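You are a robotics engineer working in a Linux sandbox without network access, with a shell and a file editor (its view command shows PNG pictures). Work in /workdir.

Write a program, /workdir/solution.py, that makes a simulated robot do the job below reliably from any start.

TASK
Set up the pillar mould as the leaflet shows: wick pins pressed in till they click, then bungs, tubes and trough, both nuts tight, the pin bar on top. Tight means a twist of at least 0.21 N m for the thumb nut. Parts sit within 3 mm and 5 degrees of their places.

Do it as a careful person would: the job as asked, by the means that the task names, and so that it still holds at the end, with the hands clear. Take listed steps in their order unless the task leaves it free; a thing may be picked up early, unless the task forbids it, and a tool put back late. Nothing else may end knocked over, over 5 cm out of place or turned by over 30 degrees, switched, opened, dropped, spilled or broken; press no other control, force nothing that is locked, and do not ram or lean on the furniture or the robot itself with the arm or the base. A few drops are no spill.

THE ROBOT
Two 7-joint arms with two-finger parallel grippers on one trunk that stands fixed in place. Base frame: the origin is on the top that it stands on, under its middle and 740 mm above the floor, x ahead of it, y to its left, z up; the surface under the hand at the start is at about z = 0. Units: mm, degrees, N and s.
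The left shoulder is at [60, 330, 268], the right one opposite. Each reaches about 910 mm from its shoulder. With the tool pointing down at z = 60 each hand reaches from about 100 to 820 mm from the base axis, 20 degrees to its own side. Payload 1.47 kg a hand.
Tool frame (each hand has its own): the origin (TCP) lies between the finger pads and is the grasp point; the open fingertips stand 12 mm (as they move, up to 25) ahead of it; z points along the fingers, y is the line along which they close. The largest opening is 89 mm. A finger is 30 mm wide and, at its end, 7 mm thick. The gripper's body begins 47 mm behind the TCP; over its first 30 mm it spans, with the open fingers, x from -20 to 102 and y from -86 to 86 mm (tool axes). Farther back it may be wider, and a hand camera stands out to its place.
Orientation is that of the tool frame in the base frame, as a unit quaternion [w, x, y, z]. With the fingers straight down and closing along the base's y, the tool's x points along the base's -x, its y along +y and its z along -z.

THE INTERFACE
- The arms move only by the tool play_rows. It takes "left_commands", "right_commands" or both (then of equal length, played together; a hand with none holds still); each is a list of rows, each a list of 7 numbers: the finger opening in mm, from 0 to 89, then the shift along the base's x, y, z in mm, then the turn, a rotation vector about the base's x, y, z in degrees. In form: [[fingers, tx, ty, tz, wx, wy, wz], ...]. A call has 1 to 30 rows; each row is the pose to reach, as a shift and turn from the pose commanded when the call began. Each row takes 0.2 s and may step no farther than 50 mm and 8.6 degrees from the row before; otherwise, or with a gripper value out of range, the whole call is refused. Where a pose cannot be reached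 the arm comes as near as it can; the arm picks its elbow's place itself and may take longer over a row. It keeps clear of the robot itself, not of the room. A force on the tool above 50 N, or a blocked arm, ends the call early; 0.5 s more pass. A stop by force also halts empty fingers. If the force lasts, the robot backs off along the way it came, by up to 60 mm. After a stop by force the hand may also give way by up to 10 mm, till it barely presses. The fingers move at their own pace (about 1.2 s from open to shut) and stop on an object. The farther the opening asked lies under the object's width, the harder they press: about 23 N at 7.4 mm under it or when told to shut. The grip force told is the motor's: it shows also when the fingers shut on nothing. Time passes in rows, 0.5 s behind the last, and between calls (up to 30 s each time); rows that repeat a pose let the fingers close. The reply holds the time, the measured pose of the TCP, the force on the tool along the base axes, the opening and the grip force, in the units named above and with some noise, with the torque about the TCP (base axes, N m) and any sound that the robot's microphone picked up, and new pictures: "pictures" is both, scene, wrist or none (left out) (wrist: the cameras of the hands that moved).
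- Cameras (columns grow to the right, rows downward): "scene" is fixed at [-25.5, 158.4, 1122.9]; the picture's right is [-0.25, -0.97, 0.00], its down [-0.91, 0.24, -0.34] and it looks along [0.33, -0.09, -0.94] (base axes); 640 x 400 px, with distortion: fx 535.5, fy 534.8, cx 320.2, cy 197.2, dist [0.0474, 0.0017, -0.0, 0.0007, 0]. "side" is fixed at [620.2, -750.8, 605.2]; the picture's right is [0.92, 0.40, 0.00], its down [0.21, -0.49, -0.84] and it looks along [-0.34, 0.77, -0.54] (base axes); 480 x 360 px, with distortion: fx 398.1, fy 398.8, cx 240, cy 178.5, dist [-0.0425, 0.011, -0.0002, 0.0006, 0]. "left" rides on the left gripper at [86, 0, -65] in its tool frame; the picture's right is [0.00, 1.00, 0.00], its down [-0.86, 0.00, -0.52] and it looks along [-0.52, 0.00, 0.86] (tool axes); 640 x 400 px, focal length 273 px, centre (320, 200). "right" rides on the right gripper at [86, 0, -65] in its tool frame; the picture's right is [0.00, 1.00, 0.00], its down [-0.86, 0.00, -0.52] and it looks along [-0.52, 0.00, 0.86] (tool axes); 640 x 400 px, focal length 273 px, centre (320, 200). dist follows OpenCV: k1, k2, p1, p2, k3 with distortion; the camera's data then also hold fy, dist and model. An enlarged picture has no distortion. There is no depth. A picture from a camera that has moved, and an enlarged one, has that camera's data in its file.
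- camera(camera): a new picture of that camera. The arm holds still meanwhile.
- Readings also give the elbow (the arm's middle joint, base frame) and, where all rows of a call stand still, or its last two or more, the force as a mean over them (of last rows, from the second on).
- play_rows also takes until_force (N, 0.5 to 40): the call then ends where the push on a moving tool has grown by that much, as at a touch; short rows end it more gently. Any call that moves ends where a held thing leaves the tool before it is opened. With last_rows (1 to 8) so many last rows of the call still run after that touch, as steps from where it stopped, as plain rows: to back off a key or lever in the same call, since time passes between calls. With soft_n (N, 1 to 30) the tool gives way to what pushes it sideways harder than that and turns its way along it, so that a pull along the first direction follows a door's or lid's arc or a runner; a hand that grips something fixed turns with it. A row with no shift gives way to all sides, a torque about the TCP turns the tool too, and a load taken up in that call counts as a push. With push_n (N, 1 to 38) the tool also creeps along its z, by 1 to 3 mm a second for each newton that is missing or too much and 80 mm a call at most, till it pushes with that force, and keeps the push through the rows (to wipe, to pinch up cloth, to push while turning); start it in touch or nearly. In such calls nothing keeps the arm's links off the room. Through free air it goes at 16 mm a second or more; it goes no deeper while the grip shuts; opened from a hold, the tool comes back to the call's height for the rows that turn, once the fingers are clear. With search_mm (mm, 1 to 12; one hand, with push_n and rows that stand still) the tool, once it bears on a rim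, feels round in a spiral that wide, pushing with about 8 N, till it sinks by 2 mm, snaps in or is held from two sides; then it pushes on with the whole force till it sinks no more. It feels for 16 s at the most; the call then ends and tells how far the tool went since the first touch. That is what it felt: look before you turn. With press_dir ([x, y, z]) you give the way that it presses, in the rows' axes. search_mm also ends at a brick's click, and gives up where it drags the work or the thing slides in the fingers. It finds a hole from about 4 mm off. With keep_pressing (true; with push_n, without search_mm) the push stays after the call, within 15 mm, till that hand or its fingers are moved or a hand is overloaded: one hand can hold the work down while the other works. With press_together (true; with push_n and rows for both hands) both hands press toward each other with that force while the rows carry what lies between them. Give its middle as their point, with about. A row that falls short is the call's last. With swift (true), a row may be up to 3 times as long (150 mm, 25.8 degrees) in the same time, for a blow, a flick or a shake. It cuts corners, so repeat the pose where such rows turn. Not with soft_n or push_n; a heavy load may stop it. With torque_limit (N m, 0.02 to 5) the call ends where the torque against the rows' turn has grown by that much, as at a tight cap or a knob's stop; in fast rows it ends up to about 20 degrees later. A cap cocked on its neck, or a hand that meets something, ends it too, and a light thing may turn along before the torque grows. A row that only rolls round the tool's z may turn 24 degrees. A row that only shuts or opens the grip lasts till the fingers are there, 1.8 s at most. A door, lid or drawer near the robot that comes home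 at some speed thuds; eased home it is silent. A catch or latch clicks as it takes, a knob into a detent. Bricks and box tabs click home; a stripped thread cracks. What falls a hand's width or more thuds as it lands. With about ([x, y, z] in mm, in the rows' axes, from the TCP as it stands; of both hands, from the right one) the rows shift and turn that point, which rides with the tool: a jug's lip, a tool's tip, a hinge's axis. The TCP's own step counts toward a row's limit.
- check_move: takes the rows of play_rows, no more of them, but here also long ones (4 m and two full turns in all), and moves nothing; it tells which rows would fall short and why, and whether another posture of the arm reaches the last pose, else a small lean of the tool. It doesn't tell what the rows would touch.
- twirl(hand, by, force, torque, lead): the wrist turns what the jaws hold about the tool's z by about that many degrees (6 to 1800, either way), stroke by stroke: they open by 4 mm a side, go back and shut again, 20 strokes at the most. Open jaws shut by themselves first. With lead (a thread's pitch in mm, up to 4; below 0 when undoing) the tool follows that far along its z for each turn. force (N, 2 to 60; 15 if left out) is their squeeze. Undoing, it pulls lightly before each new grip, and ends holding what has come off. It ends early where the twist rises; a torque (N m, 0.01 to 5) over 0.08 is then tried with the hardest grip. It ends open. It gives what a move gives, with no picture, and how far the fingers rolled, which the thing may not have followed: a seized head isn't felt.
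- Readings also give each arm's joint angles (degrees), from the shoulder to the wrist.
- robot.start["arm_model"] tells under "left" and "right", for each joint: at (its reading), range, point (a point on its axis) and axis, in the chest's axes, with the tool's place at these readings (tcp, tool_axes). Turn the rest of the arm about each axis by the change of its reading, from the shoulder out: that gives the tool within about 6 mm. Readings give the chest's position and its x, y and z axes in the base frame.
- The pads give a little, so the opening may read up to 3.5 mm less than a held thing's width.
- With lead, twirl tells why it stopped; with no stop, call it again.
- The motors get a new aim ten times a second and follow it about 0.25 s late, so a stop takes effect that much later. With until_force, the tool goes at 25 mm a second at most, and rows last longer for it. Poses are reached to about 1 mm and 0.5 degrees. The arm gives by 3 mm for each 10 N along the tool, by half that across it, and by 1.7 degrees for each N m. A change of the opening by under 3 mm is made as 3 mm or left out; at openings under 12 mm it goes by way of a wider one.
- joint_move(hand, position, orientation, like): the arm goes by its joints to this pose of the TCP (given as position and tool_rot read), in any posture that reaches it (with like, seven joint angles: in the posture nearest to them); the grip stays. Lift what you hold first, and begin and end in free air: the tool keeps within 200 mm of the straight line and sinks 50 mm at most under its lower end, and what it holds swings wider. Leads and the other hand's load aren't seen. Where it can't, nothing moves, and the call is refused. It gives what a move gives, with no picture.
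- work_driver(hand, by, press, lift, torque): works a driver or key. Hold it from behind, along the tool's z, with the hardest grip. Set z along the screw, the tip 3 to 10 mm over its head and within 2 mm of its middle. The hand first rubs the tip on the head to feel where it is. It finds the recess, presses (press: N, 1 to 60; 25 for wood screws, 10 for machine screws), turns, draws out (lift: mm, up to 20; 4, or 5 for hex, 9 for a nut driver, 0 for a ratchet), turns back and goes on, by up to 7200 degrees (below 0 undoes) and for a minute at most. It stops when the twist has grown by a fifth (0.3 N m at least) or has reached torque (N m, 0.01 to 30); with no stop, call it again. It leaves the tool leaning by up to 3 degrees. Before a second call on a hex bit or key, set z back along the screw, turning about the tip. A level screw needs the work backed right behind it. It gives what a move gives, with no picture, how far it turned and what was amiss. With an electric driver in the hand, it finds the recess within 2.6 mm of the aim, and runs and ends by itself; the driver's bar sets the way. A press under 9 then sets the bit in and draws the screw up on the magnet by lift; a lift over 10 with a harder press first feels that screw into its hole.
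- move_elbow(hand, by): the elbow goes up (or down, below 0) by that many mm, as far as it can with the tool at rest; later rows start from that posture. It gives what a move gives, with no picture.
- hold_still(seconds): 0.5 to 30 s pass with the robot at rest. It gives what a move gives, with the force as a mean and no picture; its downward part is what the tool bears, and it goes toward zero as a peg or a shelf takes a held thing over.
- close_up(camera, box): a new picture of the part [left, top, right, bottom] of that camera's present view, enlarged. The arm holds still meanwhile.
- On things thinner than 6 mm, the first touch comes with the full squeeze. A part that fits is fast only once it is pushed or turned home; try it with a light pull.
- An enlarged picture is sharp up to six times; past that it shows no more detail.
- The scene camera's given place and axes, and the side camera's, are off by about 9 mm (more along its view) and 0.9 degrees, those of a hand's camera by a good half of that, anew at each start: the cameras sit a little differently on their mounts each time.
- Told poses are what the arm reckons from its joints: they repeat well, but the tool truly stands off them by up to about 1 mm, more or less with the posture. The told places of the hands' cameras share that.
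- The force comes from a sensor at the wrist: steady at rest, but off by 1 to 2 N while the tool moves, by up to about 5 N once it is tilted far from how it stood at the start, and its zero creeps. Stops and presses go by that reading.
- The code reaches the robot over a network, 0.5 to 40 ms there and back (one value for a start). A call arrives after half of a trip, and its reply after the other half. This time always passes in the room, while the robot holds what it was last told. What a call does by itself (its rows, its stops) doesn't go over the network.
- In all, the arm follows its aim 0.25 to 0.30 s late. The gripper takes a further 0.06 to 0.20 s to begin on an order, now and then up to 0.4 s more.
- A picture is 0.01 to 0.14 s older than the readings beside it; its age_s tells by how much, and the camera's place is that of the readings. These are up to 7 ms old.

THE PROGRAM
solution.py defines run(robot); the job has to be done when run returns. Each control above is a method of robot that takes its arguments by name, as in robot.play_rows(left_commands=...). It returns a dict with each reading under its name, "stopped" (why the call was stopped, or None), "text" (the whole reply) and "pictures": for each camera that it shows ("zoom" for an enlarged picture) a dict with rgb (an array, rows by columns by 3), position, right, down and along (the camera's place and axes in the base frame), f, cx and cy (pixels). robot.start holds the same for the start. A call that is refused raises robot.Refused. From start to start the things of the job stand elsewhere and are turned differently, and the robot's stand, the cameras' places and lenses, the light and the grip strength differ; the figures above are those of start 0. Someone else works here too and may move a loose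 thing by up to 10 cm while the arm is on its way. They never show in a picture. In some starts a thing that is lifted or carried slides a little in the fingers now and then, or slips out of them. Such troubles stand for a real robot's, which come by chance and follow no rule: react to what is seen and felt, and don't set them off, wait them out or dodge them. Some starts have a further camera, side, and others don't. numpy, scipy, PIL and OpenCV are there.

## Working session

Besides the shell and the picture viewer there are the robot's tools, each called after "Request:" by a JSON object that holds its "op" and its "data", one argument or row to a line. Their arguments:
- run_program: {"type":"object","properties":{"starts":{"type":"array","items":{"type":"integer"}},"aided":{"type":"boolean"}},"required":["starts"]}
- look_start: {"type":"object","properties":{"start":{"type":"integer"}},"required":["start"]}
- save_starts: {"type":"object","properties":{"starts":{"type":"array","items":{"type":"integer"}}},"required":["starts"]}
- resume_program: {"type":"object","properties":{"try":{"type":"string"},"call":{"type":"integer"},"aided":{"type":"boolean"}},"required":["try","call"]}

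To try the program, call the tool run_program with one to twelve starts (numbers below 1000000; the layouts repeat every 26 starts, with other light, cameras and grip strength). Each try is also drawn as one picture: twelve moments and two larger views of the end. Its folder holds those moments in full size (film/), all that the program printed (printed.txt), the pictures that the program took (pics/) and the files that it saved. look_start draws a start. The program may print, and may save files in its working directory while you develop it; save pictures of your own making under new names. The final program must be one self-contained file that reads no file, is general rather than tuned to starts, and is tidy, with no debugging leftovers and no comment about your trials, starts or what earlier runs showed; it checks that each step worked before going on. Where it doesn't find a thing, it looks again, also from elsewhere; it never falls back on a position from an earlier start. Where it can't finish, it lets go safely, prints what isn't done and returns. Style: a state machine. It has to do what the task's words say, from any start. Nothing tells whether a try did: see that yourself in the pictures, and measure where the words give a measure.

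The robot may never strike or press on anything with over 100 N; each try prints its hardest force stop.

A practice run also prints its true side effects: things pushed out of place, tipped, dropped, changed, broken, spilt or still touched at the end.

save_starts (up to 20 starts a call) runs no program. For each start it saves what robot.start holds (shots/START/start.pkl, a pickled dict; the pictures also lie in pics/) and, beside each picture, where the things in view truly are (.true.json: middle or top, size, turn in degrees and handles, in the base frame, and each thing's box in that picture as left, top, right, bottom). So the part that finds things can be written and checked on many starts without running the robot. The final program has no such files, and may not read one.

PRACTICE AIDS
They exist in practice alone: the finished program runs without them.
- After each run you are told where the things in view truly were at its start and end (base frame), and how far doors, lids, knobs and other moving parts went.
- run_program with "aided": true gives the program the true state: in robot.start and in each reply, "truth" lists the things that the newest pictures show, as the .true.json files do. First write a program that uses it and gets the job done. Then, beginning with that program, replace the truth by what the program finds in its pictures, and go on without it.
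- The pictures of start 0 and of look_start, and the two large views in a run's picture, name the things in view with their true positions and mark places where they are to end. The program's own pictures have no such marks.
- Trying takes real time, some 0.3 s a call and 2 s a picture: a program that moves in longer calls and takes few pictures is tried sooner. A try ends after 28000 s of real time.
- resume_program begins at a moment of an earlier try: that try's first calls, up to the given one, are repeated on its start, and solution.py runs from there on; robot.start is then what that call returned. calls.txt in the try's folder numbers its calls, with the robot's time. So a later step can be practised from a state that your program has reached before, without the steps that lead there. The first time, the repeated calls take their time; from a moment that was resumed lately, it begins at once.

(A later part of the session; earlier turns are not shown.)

Request:
{"op": "run_program", "data": {
  "starts": [141,138,142,146,149,153,155,131,134,137,145,151]
}}

```text
start 141: the program ran to its end; ended at 2031 s after 1036 calls; force stops 0; side effects: none; picture: runs/058_start141/film.png
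truly, at the start (base frame, mm): mould base middle [330.0, 50.0, 63.0], turned -90.0 degrees; bung middle [398.0, 279.0, 10.0], turned -154.0 degrees; mould tube middle [169.0, -213.0, 45.0], turned 35.0 degrees; bung middle [311.0, 510.0, 10.0], turned 96.0 degrees; mould tube middle [421.0, -202.0, 45.0], turned 22.0 degrees; bung middle [487.0, 502.0, 10.0], turned -86.0 degrees; mould tube middle [435.0, -129.0, 45.0], turned 61.0 degrees; bung middle [153.0, 264.0, 10.0], turned 139.0 degrees; mould tube middle [335.0, -428.0, 45.0], turned 103.0 degrees; bung middle [8.0, 244.0, 10.0], turned -73.0 degrees; mould tube middle [399.0, -352.0, 45.0], turned -47.0 degrees; pouring trough middle [235.0, 50.0, 8.0], turned -90.0 degrees; pin bar middle [428.0, 74.0, 8.0], turned 83.0 degrees; wick pin middle [280.0, 430.0, 74.0], turned 92.0 degrees; wick pin middle [282.0, 390.0, 74.0], turned 92.0 degrees; wick pin middle [286.0, 348.0, 74.0], turned 92.0 degrees
truly, at the end (base frame, mm): mould base middle [330.0, 50.0, 63.0], turned -90.0 degrees; bung middle [330.0, -50.0, 22.0], turned 168.0 degrees; mould tube middle [330.0, -50.0, 61.0], turned -113.0 degrees; bung middle [329.0, 0.0, 22.0], turned 15.0 degrees; mould tube middle [329.0, 99.0, 61.0], turned 68.0 degrees; bung middle [330.0, 50.0, 22.0], turned -156.0 degrees; mould tube middle [329.0, 151.0, 61.0], turned 91.0 degrees; bung middle [329.0, 100.0, 22.0], turned 168.0 degrees; mould tube middle [329.0, 0.0, 61.0], turned 179.0 degrees; bung middle [330.0, 151.0, 22.0], turned -28.0 degrees; mould tube middle [330.0, 49.0, 61.0], turned 14.0 degrees; pouring trough middle [330.0, 50.0, 114.0], turned -90.0 degrees; pin bar middle [329.0, 51.0, 130.0], turned 90.0 degrees; wick pin middle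 [330.0, 50.0, 80.0], turned 14.0 degrees; wick pin middle [330.0, 100.0, 80.0], turned -25.0 degrees; wick pin middle [330.0, 0.0, 80.0], turned -28.0 degrees
The bung slipped out of the fingers.
The bung slipped out of the fingers.
The tube slipped out of the fingers.
The mould is set up.

start 138: the program ran to its end; ended at 2568 s after 1505 calls; force stops 0; side effects: none; picture: runs/058_start138/film.png
truly, at the start (base frame, mm): mould base middle [298.0, 37.0, 63.0], turned -94.0 degrees; bung middle [262.0, 430.0, 10.0], turned -162.0 degrees; mould tube middle [304.0, -382.0, 45.0], turned 155.0 degrees; bung middle [377.0, 424.0, 10.0], turned -110.0 degrees; mould tube middle [215.0, -294.0, 45.0], turned -91.0 degrees; bung middle [279.0, 327.0, 10.0], turned -45.0 degrees; mould tube middle [283.0, -209.0, 45.0], turned 116.0 degrees; bung middle [344.0, 303.0, 10.0], turned 103.0 degrees; mould tube middle [522.0, -251.0, 45.0], turned 83.0 degrees; bung middle [73.0, 240.0, 10.0], turned -36.0 degrees; mould tube middle [440.0, -250.0, 45.0], turned -13.0 degrees; pouring trough middle [179.0, -63.0, 8.0], turned 89.0 degrees; pin bar middle [388.0, 121.0, 8.0], turned -89.0 degrees; wick pin middle [191.0, 419.0, 74.0], turned 88.0 degrees; wick pin middle [190.0, 379.0, 74.0], turned 88.0 degrees; wick pin middle [191.0, 337.0, 74.0], turned 88.0 degrees
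truly, at the end (base frame, mm): mould base middle [298.0, 37.0, 63.0], turned -94.0 degrees; bung middle [301.0, 88.0, 22.0], turned 88.0 degrees; mould tube middle [294.0, -12.0, 61.0], turned -138.0 degrees; bung middle [297.0, 38.0, 22.0], turned 161.0 degrees; mould tube middle [366.0, -241.0, 45.0], turned -149.0 degrees; bung middle [294.0, -12.0, 22.0], turned -114.0 degrees; mould tube middle [304.0, 138.0, 61.0], turned 138.0 degrees; bung middle [291.0, -62.0, 22.0], turned 45.0 degrees; mould tube middle [297.0, 38.0, 61.0], turned 128.0 degrees; bung middle [305.0, 138.0, 22.0], turned 73.0 degrees; mould tube middle [301.0, 87.0, 61.0], turned 28.0 degrees; pouring trough middle [179.0, -63.0, 8.0], turned 89.0 degrees; pin bar middle [404.0, 123.0, 8.0], turned -91.0 degrees; wick pin middle [305.0, 137.0, 80.0], turned -31.0 degrees; wick pin middle [294.0, -13.0, 80.0], turned 87.0 degrees; wick pin middle [298.0, 37.0, 80.0], turned 26.0 degrees
The bar slipped out of the fingers.
The tube slipped out of the fingers.
The tube slipped out of the fingers.
Stopped: fitting the tube at -100 did not work
Not done: tube at -100, trough at +0, nut at -160, nut at +160, bar at +0

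start 142: the program ran to its end; ended at 948 s after 576 calls; force stops 0; side effects: none; picture: runs/058_start142/film.png
truly, at the start (base frame, mm): mould base middle [323.0, -8.0, 63.0], turned -90.0 degrees; bung middle [71.0, 71.0, 10.0], turned -147.0 degrees; mould tube middle [332.0, -387.0, 45.0], turned -96.0 degrees; bung middle [400.0, 372.0, 10.0], turned 79.0 degrees; mould tube middle [275.0, -249.0, 45.0], turned -102.0 degrees; bung middle [421.0, 108.0, 10.0], turned 67.0 degrees; mould tube middle [517.0, -355.0, 45.0], turned -44.0 degrees; bung middle [428.0, 201.0, 10.0], turned 176.0 degrees; mould tube middle [164.0, -251.0, 45.0], turned 16.0 degrees; bung middle [448.0, 436.0, 10.0], turned -65.0 degrees; mould tube middle [110.0, -71.0, 45.0], turned -83.0 degrees; pouring trough middle [224.0, 20.0, 8.0], turned -88.0 degrees; pin bar middle [423.0, -98.0, 8.0], turned 83.0 degrees; wick pin middle [225.0, 411.0, 74.0], turned 107.0 degrees; wick pin middle [237.0, 372.0, 74.0], turned 107.0 degrees; wick pin middle [252.0, 333.0, 74.0], turned 107.0 degrees
truly, at the end (base frame, mm): mould base middle [324.0, -8.0, 63.0], turned -90.0 degrees; bung middle [324.0, 42.0, 22.0], turned 169.0 degrees; mould tube middle [332.0, -387.0, 45.0], turned -96.0 degrees; bung middle [324.0, -8.0, 22.0], turned 9.0 degrees; mould tube middle [275.0, -249.0, 45.0], turned -102.0 degrees; bung middle [323.0, -108.0, 22.0], turned 41.0 degrees; mould tube middle [517.0, -355.0, 45.0], turned -44.0 degrees; bung middle [323.0, -58.0, 22.0], turned -97.0 degrees; mould tube middle [164.0, -251.0, 45.0], turned 16.0 degrees; bung middle [316.0, 632.0, 11.0], turned -110.0 degrees; mould tube middle [110.0, -71.0, 45.0], turned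 -83.0 degrees; pouring trough middle [224.0, 20.0, 8.0], turned -88.0 degrees; pin bar middle [423.0, -98.0, 8.0], turned 83.0 degrees; wick pin middle [324.0, 42.0, 80.0], turned -126.0 degrees; wick pin middle [324.0, -8.0, 80.0], turned -60.0 degrees; wick pin middle [323.0, -58.0, 80.0], turned -93.0 degrees
The pin slipped out of the fingers.
The bung slipped out of the fingers.
Stopped: finding a bung within reach for +100 did not work
Not done: bung at +100, tube at -100, tube at -50, tube at +0, tube at +50, tube at +100, trough at +0, nut at -160, nut at +160, bar at +0

start 146: the program ran to its end; ended at 1548 s after 781 calls; force stops 0; side effects: none; picture: runs/058_start146/film.png
truly, at the start (base frame, mm): mould base middle [284.0, 156.0, 63.0], turned -90.0 degrees; bung middle [93.0, 666.0, 10.0], turned -108.0 degrees; mould tube middle [73.0, -224.0, 45.0], turned -128.0 degrees; bung middle [97.0, 533.0, 10.0], turned -61.0 degrees; mould tube middle [382.0, -23.0, 45.0], turned 143.0 degrees; bung middle [142.0, 433.0, 10.0], turned 40.0 degrees; mould tube middle [241.0, -220.0, 45.0], turned -69.0 degrees; bung middle [293.0, 590.0, 10.0], turned -83.0 degrees; mould tube middle [405.0, -90.0, 45.0], turned 4.0 degrees; bung middle [75.0, 234.0, 10.0], turned -87.0 degrees; mould tube middle [213.0, -154.0, 45.0], turned 96.0 degrees; pouring trough middle [185.0, 138.0, 8.0], turned -89.0 degrees; pin bar middle [379.0, 179.0, 8.0], turned 79.0 degrees; wick pin middle [226.0, 571.0, 74.0], turned 85.0 degrees; wick pin middle [222.0, 531.0, 74.0], turned 85.0 degrees; wick pin middle [222.0, 489.0, 74.0], turned 85.0 degrees
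truly, at the end (base frame, mm): mould base middle [284.0, 157.0, 63.0], turned -90.0 degrees; bung middle [285.0, 107.0, 22.0], turned 140.0 degrees; mould tube middle [283.0, 56.0, 61.0], turned -128.0 degrees; bung middle [284.0, 256.0, 22.0], turned -152.0 degrees; mould tube middle [284.0, 256.0, 61.0], turned 128.0 degrees; bung middle [285.0, 207.0, 22.0], turned -81.0 degrees; mould tube middle [285.0, 107.0, 61.0], turned -39.0 degrees; bung middle [284.0, 56.0, 22.0], turned -160.0 degrees; mould tube middle [285.0, 207.0, 61.0], turned -12.0 degrees; bung middle [285.0, 157.0, 22.0], turned -69.0 degrees; mould tube middle [285.0, 157.0, 61.0], turned 81.0 degrees; pouring trough middle [285.0, 156.0, 114.0], turned -90.0 degrees; pin bar middle [286.0, 155.0, 130.0], turned 90.0 degrees; wick pin middle [284.0, 207.0, 80.0], turned -27.0 degrees; wick pin middle [284.0, 107.0, 80.0], turned -27.0 degrees; wick pin middle [284.0, 257.0, 80.0], turned -24.0 degrees
The bung slipped out of the fingers.
The mould is set up.

start 149: the program ran to its end; ended at 1419 s after 684 calls; force stops 0; side effects: none; picture: runs/058_start149/film.png
truly, at the start (base frame, mm): mould base middle [330.0, -87.0, 63.0], turned -87.0 degrees; bung middle [100.0, -30.0, 10.0], turned 26.0 degrees; mould tube middle [291.0, -430.0, 45.0], turned 32.0 degrees; bung middle [147.0, 77.0, 10.0], turned 141.0 degrees; mould tube middle [446.0, -376.0, 45.0], turned 43.0 degrees; bung middle [406.0, 359.0, 10.0], turned -160.0 degrees; mould tube middle [136.0, -253.0, 45.0], turned -118.0 degrees; bung middle [498.0, 260.0, 10.0], turned 12.0 degrees; mould tube middle [417.0, -517.0, 45.0], turned 69.0 degrees; bung middle [132.0, 169.0, 10.0],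 turned -154.0 degrees; mould tube middle [98.0, -413.0, 45.0], turned 86.0 degrees; pouring trough middle [226.0, -77.0, 8.0], turned -91.0 degrees; pin bar middle [456.0, -147.0, 8.0], turned -89.0 degrees; wick pin middle [324.0, 357.0, 74.0], turned 70.0 degrees; wick pin middle [310.0, 319.0, 74.0], turned 70.0 degrees; wick pin middle [298.0, 279.0, 74.0], turned 70.0 degrees
truly, at the end (base frame, mm): mould base middle [330.0, -87.0, 63.0], turned -87.0 degrees; bung middle [336.0, -186.0, 22.0], turned 56.0 degrees; mould tube middle [327.0, -38.0, 61.0], turned 125.0 degrees; bung middle [333.0, -136.0, 22.0], turned 161.0 degrees; mould tube middle [325.0, 13.0, 61.0], turned 107.0 degrees; bung middle [328.0, -37.0, 22.0], turned 114.0 degrees; mould tube middle [333.0, -136.0, 61.0], turned -100.0 degrees; bung middle [330.0, -87.0, 22.0], turned -37.0 degrees; mould tube middle [330.0, -87.0, 61.0], turned 163.0 degrees; bung middle [325.0, 13.0, 22.0], turned -155.0 degrees; mould tube middle [336.0, -187.0, 61.0], turned -152.0 degrees; pouring trough middle [331.0, -87.0, 114.0], turned -87.0 degrees; pin bar middle [331.0, -88.0, 130.0], turned -87.0 degrees; wick pin middle [330.0, -87.0, 80.0], turned 12.0 degrees; wick pin middle [328.0, -37.0, 80.0], turned -25.0 degrees; wick pin middle [325.0, 13.0, 80.0], turned -24.0 degrees
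The mould is set up.

start 153: the program ran to its end; ended at 3077 s after 1586 calls; force stops 0; side effects: none; picture: runs/058_start153/film.png
truly, at the start (base frame, mm): mould base middle [296.0, 34.0, 63.0], turned -100.0 degrees; bung middle [339.0, 258.0, 10.0], turned 32.0 degrees; mould tube middle [190.0, -319.0, 45.0], turned 177.0 degrees; bung middle [107.0, 254.0, 10.0], turned -65.0 degrees; mould tube middle [276.0, -370.0, 45.0], turned 121.0 degrees; bung middle [471.0, 423.0, 10.0], turned -47.0 degrees; mould tube middle [240.0, -260.0, 45.0], turned 178.0 degrees; bung middle [171.0, 270.0, 10.0], turned 159.0 degrees; mould tube middle [338.0, -408.0, 45.0], turned -16.0 degrees; bung middle [348.0, 525.0, 10.0], turned -61.0 degrees; mould tube middle [492.0, -271.0, 45.0], turned 125.0 degrees; pouring trough middle [119.0, -79.0, 8.0], turned 96.0 degrees; pin bar middle [420.0, 101.0, 8.0], turned -98.0 degrees; wick pin middle [258.0, 415.0, 74.0], turned 90.0 degrees; wick pin middle [258.0, 375.0, 74.0], turned 90.0 degrees; wick pin middle [260.0, 333.0, 74.0], turned 90.0 degrees
truly, at the end (base frame, mm): mould base middle [296.0, 34.0, 63.0], turned -100.0 degrees; bung middle [296.0, 34.0, 22.0], turned 34.0 degrees; mould tube middle [296.0, 34.0, 61.0], turned -133.0 degrees; bung middle [312.0, 133.0, 22.0], turned -80.0 degrees; mould tube middle [380.0, -357.0, 16.0], turned 158.0 degrees; bung middle [280.0, -65.0, 22.0], turned -133.0 degrees; mould tube middle [303.0, 83.0, 61.0], turned -101.0 degrees; bung middle [304.0, 83.0, 22.0], turned 75.0 degrees; mould tube middle [327.0, -411.0, 45.0], turned 19.0 degrees; bung middle [288.0, -15.0, 22.0], turned -162.0 degrees; mould tube middle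 [312.0, 133.0, 61.0], turned -177.0 degrees; pouring trough middle [119.0, -79.0, 8.0], turned 96.0 degrees; pin bar middle [420.0, 101.0, 8.0], turned -98.0 degrees; wick pin middle [296.0, 34.0, 80.0], turned -1.0 degrees; wick pin middle [304.0, 83.0, 80.0], turned -36.0 degrees; wick pin middle [288.0, -15.0, 80.0], turned -37.0 degrees
The tube slipped out of the fingers.
The tube slipped out of the fingers.
Stopped: harness time cap
Not done: tube at -100, tube at -50, trough at +0, nut at -160, nut at +160, bar at +0

start 155: the program ran to its end; ended at 1700 s after 854 calls; force stops 0; side effects: none; picture: runs/058_start155/film.png
truly, at the start (base frame, mm): mould base middle [286.0, 58.0, 63.0], turned -91.0 degrees; bung middle [539.0, 306.0, 10.0], turned 69.0 degrees; mould tube middle [301.0, -219.0, 45.0], turned -98.0 degrees; bung middle [285.0, 536.0, 10.0], turned -35.0 degrees; mould tube middle [175.0, -179.0, 45.0], turned 94.0 degrees; bung middle [385.0, 254.0, 10.0], turned 42.0 degrees; mould tube middle [339.0, -307.0, 45.0], turned -135.0 degrees; bung middle [-11.0, 123.0, 10.0], turned -110.0 degrees; mould tube middle [53.0, -72.0, 45.0], turned 25.0 degrees; bung middle [194.0, 273.0, 10.0], turned 162.0 degrees; mould tube middle [387.0, -219.0, 45.0], turned -62.0 degrees; pouring trough middle [136.0, 43.0, 8.0], turned -89.0 degrees; pin bar middle [396.0, -41.0, 8.0], turned -105.0 degrees; wick pin middle [282.0, 445.0, 74.0], turned 100.0 degrees; wick pin middle [289.0, 405.0, 74.0], turned 100.0 degrees; wick pin middle [299.0, 365.0, 74.0], turned 100.0 degrees
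truly, at the end (base frame, mm): mould base middle [286.0, 58.0, 63.0], turned -91.0 degrees; bung middle [289.0, 158.0, 22.0], turned 43.0 degrees; mould tube middle [289.0, 157.0, 61.0], turned -70.0 degrees; bung middle [286.0, 8.0, 22.0], turned -141.0 degrees; mould tube middle [286.0, 8.0, 61.0], turned -117.0 degrees; bung middle [284.0, -43.0, 22.0], turned -11.0 degrees; mould tube middle [287.0, 58.0, 61.0], turned -76.0 degrees; bung middle [288.0, 108.0, 22.0], turned -164.0 degrees; mould tube middle [284.0, -43.0, 61.0], turned 160.0 degrees; bung middle [287.0, 58.0, 22.0], turned -95.0 degrees; mould tube middle [288.0, 108.0, 61.0], turned -18.0 degrees; pouring trough middle [287.0, 58.0, 114.0], turned -91.0 degrees; pin bar middle [287.0, 58.0, 130.0], turned -91.0 degrees; wick pin middle [286.0, 58.0, 80.0], turned 13.0 degrees; wick pin middle [288.0, 108.0, 80.0], turned -28.0 degrees; wick pin middle [285.0, 8.0, 80.0], turned -28.0 degrees
The mould is set up.

start 131: the program ran to its end; ended at 1474 s after 692 calls; force stops 0; side effects: none; picture: runs/058_start131/film.png
truly, at the start (base frame, mm): mould base middle [337.0, -126.0, 63.0], turned -88.0 degrees; bung middle [344.0, 147.0, 10.0], turned 65.0 degrees; mould tube middle [342.0, -572.0, 45.0], turned -28.0 degrees; bung middle [493.0, 337.0, 10.0], turned 61.0 degrees; mould tube middle [118.0, -154.0, 45.0], turned 142.0 degrees; bung middle [465.0, 249.0, 10.0], turned 50.0 degrees; mould tube middle [409.0, -354.0, 45.0], turned 60.0 degrees; bung middle [150.0, -77.0, 10.0], turned -18.0 degrees; mould tube middle [287.0, -459.0, 45.0], turned 16.0 degrees; bung middle [404.0, 361.0, 10.0], turned -131.0 degrees; mould tube middle [222.0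, -347.0, 45.0], turned -137.0 degrees; pouring trough middle [218.0, -100.0, 8.0], turned -91.0 degrees; pin bar middle [445.0, -89.0, 8.0], turned -87.0 degrees; wick pin middle [150.0, 226.0, 74.0], turned 82.0 degrees; wick pin middle [145.0, 186.0, 74.0], turned 82.0 degrees; wick pin middle [142.0, 145.0, 74.0], turned 82.0 degrees
truly, at the end (base frame, mm): mould base middle [337.0, -126.0, 63.0], turned -88.0 degrees; bung middle [339.0, -176.0, 22.0], turned 70.0 degrees; mould tube middle [338.0, -125.0, 61.0], turned 79.0 degrees; bung middle [336.0, -76.0, 22.0], turned 10.0 degrees; mould tube middle [340.0, -226.0, 61.0], turned 69.0 degrees; bung middle [338.0, -126.0, 22.0], turned 17.0 degrees; mould tube middle [335.0, -26.0, 61.0], turned 121.0 degrees; bung middle [341.0, -226.0, 22.0], turned 53.0 degrees; mould tube middle [337.0, -76.0, 61.0], turned 108.0 degrees; bung middle [334.0, -26.0, 22.0], turned 163.0 degrees; mould tube middle [340.0, -176.0, 61.0], turned 75.0 degrees; pouring trough middle [338.0, -127.0, 114.0], turned -88.0 degrees; pin bar middle [338.0, -126.0, 130.0], turned -88.0 degrees; wick pin middle [336.0, -76.0, 80.0], turned -94.0 degrees; wick pin middle [337.0, -126.0, 80.0], turned 77.0 degrees; wick pin middle [339.0, -176.0, 80.0], turned -133.0 degrees
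The pin slipped out of the fingers.
The mould is set up.

start 134: the program ran to its end; ended at 1834 s after 884 calls; force stops 0; side effects: none; picture: runs/058_start134/film.png
truly, at the start (base frame, mm): mould base middle [339.0, -92.0, 63.0], turned -90.0 degrees; bung middle [405.0, 411.0, 10.0], turned -57.0 degrees; mould tube middle [482.0, -349.0, 45.0], turned 12.0 degrees; bung middle [452.0, 41.0, 10.0], turned 121.0 degrees; mould tube middle [107.0, -135.0, 45.0], turned 14.0 degrees; bung middle [456.0, 102.0, 10.0], turned -89.0 degrees; mould tube middle [238.0, -386.0, 45.0], turned -45.0 degrees; bung middle [381.0, 137.0, 10.0], turned -175.0 degrees; mould tube middle [344.0, -331.0, 45.0], turned 22.0 degrees; bung middle [185.0, 335.0, 10.0], turned 151.0 degrees; mould tube middle [526.0, -534.0, 45.0], turned 16.0 degrees; pouring trough middle [227.0, -148.0, 8.0], turned -91.0 degrees; pin bar middle [448.0, -180.0, 8.0], turned -103.0 degrees; wick pin middle [203.0, 236.0, 74.0], turned 56.0 degrees; thumb nut middle [394.0, -388.0, 12.0], turned 22.0 degrees; thumb nut middle [325.0, -559.0, 12.0], turned 78.0 degrees
truly, at the end (base frame, mm): mould base middle [339.0, -92.0, 63.0], turned -90.0 degrees; bung middle [339.0, -42.0, 22.0], turned -138.0 degrees; mould tube middle [339.0, -42.0, 61.0], turned 87.0 degrees; bung middle [337.0, -192.0, 22.0], turned 142.0 degrees; mould tube middle [337.0, -142.0, 61.0], turned -136.0 degrees; bung middle [338.0, -142.0, 22.0], turned -102.0 degrees; mould tube middle [337.0, -192.0, 61.0], turned -38.0 degrees; bung middle [338.0, -92.0, 22.0], turned 46.0 degrees; mould tube middle [338.0, 9.0, 61.0], turned 48.0 degrees; bung middle [339.0, 8.0, 22.0],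 turned 46.0 degrees; mould tube middle [338.0, -91.0, 61.0], turned 106.0 degrees; pouring trough middle [338.0, -91.0, 114.0], turned -90.0 degrees; pin bar middle [338.0, -91.0, 130.0], turned -91.0 degrees; wick pin middle [339.0, -92.0, 80.0], turned 126.0 degrees; wick pin middle [339.0, 8.0, 80.0], turned -89.0 degrees; wick pin middle [339.0, -42.0, 80.0], turned -138.0 degrees
The pin slipped out of the fingers.
The tube slipped out of the fingers.
The mould is set up.

start 137: the program ran to its end; ended at 1406 s after 678 calls; force stops 0; side effects: none; picture: runs/058_start137/film.png
truly, at the start (base frame, mm): mould base middle [336.0, -109.0, 63.0], turned -89.0 degrees; bung middle [402.0, 115.0, 10.0], turned 67.0 degrees; mould tube middle [317.0, -405.0, 45.0], turned -56.0 degrees; bung middle [455.0, 211.0, 10.0], turned -143.0 degrees; mould tube middle [233.0, -320.0, 45.0], turned -52.0 degrees; bung middle [279.0, 328.0, 10.0], turned -8.0 degrees; mould tube middle [425.0, -304.0, 45.0], turned -82.0 degrees; bung middle [382.0, 300.0, 10.0], turned -82.0 degrees; mould tube middle [442.0, -253.0, 45.0], turned -7.0 degrees; bung middle [128.0, 173.0, 10.0], turned 20.0 degrees; mould tube middle [529.0, -365.0, 45.0], turned 154.0 degrees; pouring trough middle [135.0, -67.0, 8.0], turned 95.0 degrees; pin bar middle [435.0, -62.0, 8.0], turned 94.0 degrees; wick pin middle [270.0, 268.0, 74.0], turned 86.0 degrees; wick pin middle [268.0, 228.0, 74.0], turned 86.0 degrees; wick pin middle [268.0, 186.0, 74.0], turned 86.0 degrees
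truly, at the end (base frame, mm): mould base middle [336.0, -109.0, 63.0], turned -89.0 degrees; bung middle [337.0, -209.0, 22.0], turned 48.0 degrees; mould tube middle [335.0, -109.0, 61.0], turned 18.0 degrees; bung middle [336.0, -159.0, 22.0], turned 167.0 degrees; mould tube middle [337.0, -209.0, 61.0], turned 113.0 degrees; bung middle [335.0, -58.0, 22.0], turned 14.0 degrees; mould tube middle [335.0, -59.0, 61.0], turned -22.0 degrees; bung middle [336.0, -108.0, 22.0], turned -147.0 degrees; mould tube middle [335.0, -9.0, 61.0], turned -7.0 degrees; bung middle [335.0, -9.0, 22.0], turned 69.0 degrees; mould tube middle [337.0, -159.0, 61.0], turned -42.0 degrees; pouring trough middle [336.0, -110.0, 114.0], turned 91.0 degrees; pin bar middle [336.0, -109.0, 130.0], turned 91.0 degrees; wick pin middle [336.0, -109.0, 80.0], turned 123.0 degrees; wick pin middle [335.0, -59.0, 80.0], turned 29.0 degrees; wick pin middle [336.0, -159.0, 80.0], turned 96.0 degrees
The mould is set up.

start 145: the program ran to its end; ended at 2077 s after 941 calls; force stops 0; side effects: none; picture: runs/058_start145/film.png
truly, at the start (base frame, mm): mould base middle [340.0, -121.0, 63.0], turned -90.0 degrees; bung middle [456.0, 287.0, 10.0], turned -105.0 degrees; mould tube middle [476.0, -221.0, 45.0], turned 19.0 degrees; bung middle [232.0, 360.0, 10.0], turned 36.0 degrees; mould tube middle [283.0, -379.0, 45.0], turned -80.0 degrees; bung middle [466.0, 164.0, 10.0], turned -136.0 degrees; mould tube middle [365.0, -415.0, 45.0], turned -116.0 degrees; bung middle [265.0, 176.0, 10.0], turned -99.0 degrees; mould tube middle [197.0, -371.0, 45.0], turned 121.0 degrees; bung middle [451.0, 76.0, 10.0], turned 142.0 degrees; mould tube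 middle [441.0, -558.0, 45.0], turned -27.0 degrees; pouring trough middle [225.0, -143.0, 8.0], turned -91.0 degrees; pin bar middle [414.0, -148.0, 8.0], turned -91.0 degrees; wick pin middle [112.0, 183.0, 74.0], turned 102.0 degrees; wick pin middle [132.0, 104.0, 74.0], turned 102.0 degrees; wick pin middle [137.0, 66.0, 74.0], turned 102.0 degrees
truly, at the end (base frame, mm): mould base middle [333.0, -122.0, 63.0], turned -93.0 degrees; bung middle [456.0, 287.0, 10.0], turned -105.0 degrees; mould tube middle [476.0, -221.0, 45.0], turned 19.0 degrees; bung middle [232.0, 360.0, 10.0], turned 36.0 degrees; mould tube middle [283.0, -379.0, 45.0], turned -80.0 degrees; bung middle [466.0, 164.0, 10.0], turned -136.0 degrees; mould tube middle [365.0, -415.0, 45.0], turned -116.0 degrees; bung middle [265.0, 176.0, 10.0], turned -99.0 degrees; mould tube middle [197.0, -371.0, 45.0], turned 121.0 degrees; bung middle [451.0, 76.0, 10.0], turned 142.0 degrees; mould tube middle [441.0, -558.0, 45.0], turned -27.0 degrees; pouring trough middle [225.0, -143.0, 8.0], turned -91.0 degrees; pin bar middle [393.0, 225.0, 8.0], turned -93.0 degrees; wick pin middle [335.0, -72.0, 80.0], turned 130.0 degrees; wick pin middle [330.0, -172.0, 80.0], turned -127.0 degrees; wick pin middle [338.0, -22.0, 80.0], turned 91.0 degrees
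The bar slipped out of the fingers.
Stopped: finding a pin within reach for +0 did not work
Not done: pin at +0, bung at -100, bung at -50, bung at +0, bung at +50, bung at +100, tube at -100, tube at -50, tube at +0, tube at +50, tube at +100, trough at +0, nut at -160, nut at +160, bar at +0

start 151: the program ran to its end; ended at 1532 s after 736 calls; force stops 0; side effects: none; picture: runs/058_start151/film.png
truly, at the start (base frame, mm): mould base middle [334.0, 16.0, 63.0], turned -90.0 degrees; bung middle [555.0, 443.0, 10.0], turned -93.0 degrees; mould tube middle [415.0, -429.0, 45.0], turned 66.0 degrees; bung middle [359.0, 344.0, 10.0], turned 57.0 degrees; mould tube middle [539.0, -219.0, 45.0], turned -153.0 degrees; bung middle [279.0, 525.0, 10.0], turned 56.0 degrees; mould tube middle [399.0, -335.0, 45.0], turned 163.0 degrees; bung middle [442.0, 261.0, 10.0], turned 179.0 degrees; mould tube middle [346.0, -411.0, 45.0], turned -120.0 degrees; bung middle [290.0, 412.0, 10.0], turned 52.0 degrees; mould tube middle [268.0, -364.0, 45.0], turned 90.0 degrees; pouring trough middle [155.0, 31.0, 8.0], turned 68.0 degrees; pin bar middle [435.0, -61.0, 8.0], turned 81.0 degrees; wick pin middle [152.0, 410.0, 74.0], turned 105.0 degrees; wick pin middle [163.0, 371.0, 74.0], turned 105.0 degrees; wick pin middle [176.0, 332.0, 74.0], turned 105.0 degrees
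truly, at the end (base frame, mm): mould base middle [334.0, 16.0, 63.0], turned -90.0 degrees; bung middle [334.0, 67.0, 22.0], turned 178.0 degrees; mould tube middle [333.0, -83.0, 61.0], turned 141.0 degrees; bung middle [334.0, -33.0, 22.0], turned -26.0 degrees; mould tube middle [334.0, 117.0, 61.0], turned 177.0 degrees; bung middle [334.0, 117.0, 22.0], turned -39.0 degrees; mould tube middle [334.0, 67.0, 61.0], turned -137.0 degrees; bung middle [333.0, -83.0, 22.0], turned 131.0 degrees; mould tube middle [334.0, -33.0, 61.0], turned -45.0 degrees; bung middle [334.0, 17.0, 22.0], turned -17.0 degrees; mould tube middle [334.0, 17.0, 61.0], turned 165.0 degrees; pouring trough middle [334.0, 17.0, 114.0], turned 90.0 degrees; pin bar middle [335.0, 17.0, 130.0], turned 90.0 degrees; wick pin middle [334.0, -84.0, 80.0], turned -21.0 degrees; wick pin middle [334.0, 16.0, 80.0], turned -29.0 degrees; wick pin middle [334.0, 66.0, 80.0], turned 46.0 degrees
The mould is set up.
```

```bash
cd /workdir && for s in 141 138 142 146 149 153 155 131 134 137 145 151; do echo -n "$s: "; grep -o "heard: [^']*" runs/058_start$s/spy.txt | grep -o "snap\|pop\|crack" | sort | uniq -c | tr '\n' ' '; grep "END real" runs/058_start$s/spy.txt; done; ./brief.sh 058_start138 | cut -c1-260; ./brief.sh 058_start142 | cut -c1-260
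```

```text
141:       5 snap    # END real 3579
138:       5 snap    # END real 4240
142:       5 snap    # END real 1452
146:       4 pop       9 snap    # END real 2909
149:       5 snap    # END real 2785
153:       5 snap    # END real 4726
155:       1 pop       6 snap    # END real 3141
131:       5 snap    # END real 2781
134:       3 pop       8 snap    # END real 3413
137:       5 snap    # END real 2633
145:       4 snap    # END real 3146
151:       4 pop       9 snap    # END real 2952
== 058_start138
62: pin -100 l (186 261) lean15 T146.6 T145.4 {out 133.4} T146.6 ppp SNAP@94
97: pin 100 l (193 419) lean15 T124.3 pppp SNAP@122
125: pin -50 l (192 378) lean15 T115.7 ppp SNAP@149
152: pin 50 l (189 298) lean-15 T115.6 ppp SNAP@176
179: pin 0 l (191 338) lean15 T121.7 pppp SNAP@204
207: bung -100 l (346 304) THUD@230
233: bung -50 l (282 328) THUD@258 nomark@260 nomark@260 {locate bung [275, 278, 281] 291,-62,22/0 293,-12,33/0}
281: bung 0 l (264 432) nomark@292 {locate bung [307, 310, 315] 222,487,10/0}
315: bung 0 l (378 426) THUD@338 nomark@340 nomark@340 {locate bung [354, 357, 360] 293,-12,32/0 297,38,33/0}
360: bung 50 l (222 487) THUD@385
388: bung 100 l (77 238) lean30 RELAY SHORT@398 [grasp->choose]
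399: bung 100 l (72 239) lean30 RELAY T35.4
422: bung 100 l (315 286) [approach->choose]
427: bung 100 l (320 286) THUD@450
453: bar 100 l (387 122) RELAY THUD@467 LEFT@467 no-bar@473 no-bar@482 {locate bar [482, 485, 488] 405,121,8/0}
488: tube 100 r (284 -210) T108.6
518: tube 50 r (440 -250) T108.4
544: tube 0 r (522 -252) T108.6
570: tube -50 r (303 -382) T123.1 T122.7 T124.2 {slid} T94.6
616: tube -50 r (304 -382) T123.7 T123.6 T108.4
651: tube -100 r (214 -294) lean-15 RELAY T92.8
676: tube -100 r (295 -234) [approach->choose]
682: tube -100 r (294 -234) T124.1 nomark@705 {slid} T93.1
715: tube -100 r (294 -234) T123.2 T122.1 nomark@743 {slid} T92.8
753: tube -100 r (292 -234) T123.1 nomark@777 {slid} T92.5
787: tube -100 r (287 -235) T123.7 T122.9 nomark@815 {slid} T92.9
825: tube -100 r (284 -237) T123.1 T122.6 nomark@853 {slid} T91.9
863: tube -100 r (281 -239) T122.7 nomark@887 {slid} T92.2
897: tube -100 r (279 -240) T122.4 T121.6 nomark@925 {slid} T92.4
935: tube -100 r (276 -241) T123.0 T122.2 nomark@963 {slid} T93.0
973: tube -100 r (271 -241) T122.6 T121.7 nomark@1001 {slid} T92.6
1011: tube -100 r (265 -244) T122.9 T121.9 nomark@1039 {slid} T92.5
1049: tube -100 r (261 -246) T122.7 nomark@1072 {slid} T92.1
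1082: tube -100 r (256 -249) LEFT@1094 {locate tube [1115, 1119, 1123] 252,-248,45/0}
1123: tube -100 r (252 -248) T123.8 T124.0 nomark@1155 {slid} T92.9
1165: tube -100 r (252 -248) T123.2 T123.3 nomark@1193 {slid} T92.2
1203: tube -100 r (252 -249) T123.4 nomark@1226 {slid} T92.3
1236: tube -100 r (250 -249) T123.8 T123.4 nomark@1263 {slid} T92.7
1273: tube -100 r (248 -251) T123.7 T123.8 T111.7 nomark@1306 {slid} T95.7
1316: tube -100 r (246 -252) T122.9 T123.6 nomark@1344 {slid} T99.2
1354: tube -100 r (245 -252) lean-15 RELAY THUD@1372 LEFT@1372 {locate tube [1387, 1390, 1393] 367,-230,18/91}
1393: tube -100 r (328 -208) lean35 RELAY T67.5 {locate tube [1423, 1426, 1429] 370,-241,45/0}
1429: tube -100 r (370 -241) T123.6 T123.3 nomark@1458 {slid} T92.3
1467: tube -100 r (371 -240) T122.8 T122.6 nomark@1494 {slid} T92.2 END real 4240
== 058_start142
61: pin -100 l (273 260) T120.9 pppp SNAP@88
91: pin 100 l (262 297) T122.1 pppp SNAP@116
119: pin -50 l (250 336) lean-15 T123.4 pppp SNAP@144
147: pin 50 l (240 372) lean-15 THUD@162 LEFT@162 {locate pin [177, 180, 183] 385,224,3/90} {pt 186 -0.7} {pt 187 0.3} {pt 190 -0.7} {pt 191 1.0} {pt 194 -0.7} {pt 195 1.0}
195: pin 50 l (377 291) lean8 RELAY T27.0 {locate pin [228, 232, 235] 221,118,17/90 197,75,15/91} {pt 239 -0.6} {pt 240 1.0} {pt 244 -0.3} {pt 245 0.2} {pt 248 -0.7} {pt 249 0.6}
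249: pin 50 l (288 120) lean-45 nomark@265 nomark@266 nomark@266 T136.2 T134.9 {out 124.3} T136.3 ppp SNAP@279
282: pin 50 l (228 410) lean-15 T172.4 T162.7 {out 150.7} T172.5 T163.7 ppp SNAP@314
317: bung -100 l (420 107) THUD@340
343: bung -50 l (428 198) THUD@366
369: bung 0 l (400 371)
395: bung 50 l (448 436) LEFT@409 {locate bung [415, 418, 421] NONE} {locate bung [471, 474, 477] 316,637,13/17}
477: bung 50 l (76 70) THUD@502 END real 1452
```

```bash
cd /workdir && ./brief.sh 058_start153 | cut -c1-260; ./brief.sh 058_start145 | cut -c1-300
```

```text
== 058_start153
61: pin -100 l (258 255) T121.3 pppp SNAP@88
91: pin 100 l (260 296) T122.2 pppp SNAP@116
119: pin -50 l (260 336) T115.2 ppp SNAP@143
146: pin 50 l (260 374) T115.3 ppp SNAP@170
173: pin 0 l (259 414) T115.5 ppp SNAP@197
200: bung -100 l (472 422)
226: bung -50 l (350 526)
252: bung 0 l (341 254) THUD@275
278: bung 50 l (174 266) lean-30 RELAY T35.4
304: bung 50 l (205 124) [approach->choose]
310: bung 50 l (208 123)
336: bung 100 l (112 252) lean30 RELAY chk-short@342 SHORT@351 T35.6
362: bung 100 l (205 132) [approach->choose]
367: bung 100 l (209 130) THUD@389
392: tube 100 r (492 -271) LEFT@407 {locate tube [422, 425, 428] 493,-271,45/0}
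428: tube 100 r (493 -271) T107.9
454: tube 50 r (274 -370) nomark@474 {slid} T95.6
484: tube 50 r (277 -372) nomark@501 {slid} T92.1
511: tube 50 r (277 -371) THUD@525 LEFT@525 {locate tube [540, 543, 546] 326,-411,45/0 333,-426,69/0 377,-357,17/90}
546: tube 50 r (240 -260) lean-15 RELAY T93.0
571: tube 50 r (295 -244) [approach->choose]
577: tube 50 r (294 -243) T108.3
602: tube 0 r (189 -319) lean15 RELAY T92.9
626: tube 0 r (312 -324) T107.7
652: tube -50 r (333 -426) nomark@659 {locate tube [673, 676, 679] 326,-412,45/0 334,-428,73/0 377,-356,17/91}
679: tube -50 r (334 -428) nomark@686 {locate tube [700, 703, 706] 328,-412,45/0 335,-428,73/0 377,-356,17/91}
706: tube -50 r (335 -428) nomark@713 {locate tube [727, 730, 733] 327,-412,45/0 334,-428,73/0 377,-356,17/91}
733: tube -50 r (334 -428) nomark@740 {locate tube [754, 757, 760] 327,-411,45/0 335,-428,73/0 377,-356,17/91}
760: tube -50 r (335 -428) nomark@767 {locate tube [781, 784, 787] 327,-412,45/0 334,-428,73/0 377,-356,17/91}
787: tube -50 r (334 -428) nomark@794 {locate tube [808, 811, 814] 327,-412,45/0 334,-428,73/0 377,-356,17/90}
814: tube -50 r (334 -428) nomark@821 {locate tube [835, 838, 841] 327,-412,45/0 335,-428,73/0 377,-356,17/91}
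841: tube -50 r (334 -428) nomark@848 {locate tube [862, 865, 868] 327,-412,45/0 334,-428,73/0 377,-356,17/91}
868: tube -50 r (334 -428) nomark@875 {locate tube [889, 892, 895] 327,-412,45/0 335,-428,73/0 377,-356,17/91}
895: tube -50 r (335 -428) nomark@902 {locate tube [916, 919, 922] 328,-412,45/0 335,-428,73/0 377,-356,17/91}
922: tube -50 r (334 -428) nomark@929 {locate tube [943, 946, 949] 326,-412,45/0 334,-428,73/0 377,-356,17/90}
949: tube -50 r (334 -428) nomark@956 {locate tube [970, 973, 976] 326,-412,45/0 334,-428,73/0 377,-356,17/91}
976: tube -50 r (334 -428) nomark@983 {locate tube [997, 1000, 1003] 327,-411,45/0 335,-428,73/0 377,-356,17/91}
1003: tube -50 r (335 -428) nomark@1010 {locate tube [1024, 1027, 1030] 327,-412,45/0 334,-428,73/0 377,-356,17/91}
1030: tube -50 r (334 -428) nomark@1037 {locate tube [1051, 1054, 1057] 326,-412,45/0 334,-428,73/0 377,-356,18/91}
1057: tube -50 r (334 -428) nomark@1064 {locate tube [1078, 1081, 1084] 326,-411,45/0 334,-428,73/0 377,-356,17/91}
1084: tube -50 r (334 -428) nomark@1091 {locate tube [1105, 1108, 1111] 327,-412,45/0 334,-428,73/0 378,-356,17/91}
1111: tube -50 r (334 -428) nomark@1118 {locate tube [1132, 1135, 1138] 327,-412,45/0 334,-428,73/0 377,-356,17/91}
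1138: tube -50 r (334 -428) nomark@1145 {locate tube [1159, 1162, 1165] 327,-412,45/0 334,-428,73/0 377,-356,17/91}
1165: tube -50 r (334 -428) nomark@1172 {locate tube [1186, 1189, 1192] 327,-412,45/0 334,-428,73/0 377,-356,17/91}
1192: tube -50 r (334 -428) nomark@1199 {locate tube [1213, 1216, 1219] 326,-411,45/0 334,-427,73/0 377,-356,17/91}
1219: tube -50 r (334 -428) nomark@1226 {locate tube [1240, 1243, 1246] 327,-412,45/0 334,-428,73/0 377,-356,17/91} {locate tube [1381, 1384, 1388] NONE} {locate tube [] NONE} {locate tube [1403, 1406, 1409] 327,-411,45/0 379,-358,17/91} {locate tube [1534, 15
== 058_start145
 REFUSED@2 REFUSED@5
63: pin -100 r (146 26) T133.8 T149.5 T148.3 {out 136.3} T150.6 pppppppppppp
105: pin -100 r (148 27) {reseat -100.0 hunt} {locate pin [152, 155, 158] 201,-86,14/90} {locate pin [209, 212, 215] NONE} {locate pin [218, 221, 225] NONE} {locate pin [260, 265, 270] NONE} {locate pin [275, 279, 282] NONE} {locate pin [285, 288, 291] NONE} {locate pin [294, 297, 300] NONE}
300: pin -100 r (139 66) nomark@318 nomark@319 T115.1 ppp SNAP@325
328: bar 100 r (414 -148) RELAY nomark@336 no-bar@341 no-bar@350 {locate bar [350, 353, 356] 417,-73,8/0}
356: bar 100 r (417 -73) RELAY LEFT@369 no-bar@375 no-bar@384 {locate bar [384, 387, 390] 416,-71,8/0}
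390: bar 100 r (416 -71) RELAY T29.6
414: pin 100 r (131 104) lean-15 T122.3 pppp SNAP@440
443: pin -50 l (123 144) lean-30 T116.4 ppp SNAP@469
472: pin 50 l (114 183) lean30 T123.3 p T114.8 {out 102.9} T122.2 pppp SNAP@505 {locate pin [584, 587, 590] 201,-84,14/90} {locate pin [628, 632, 636] NONE} {locate pin [639, 642, 645] NONE} {locate pin [648, 651, 655] NONE} {locate pin [673, 677, 680] NONE} {locate pin [683, 687, 691] NONE} {locate
```

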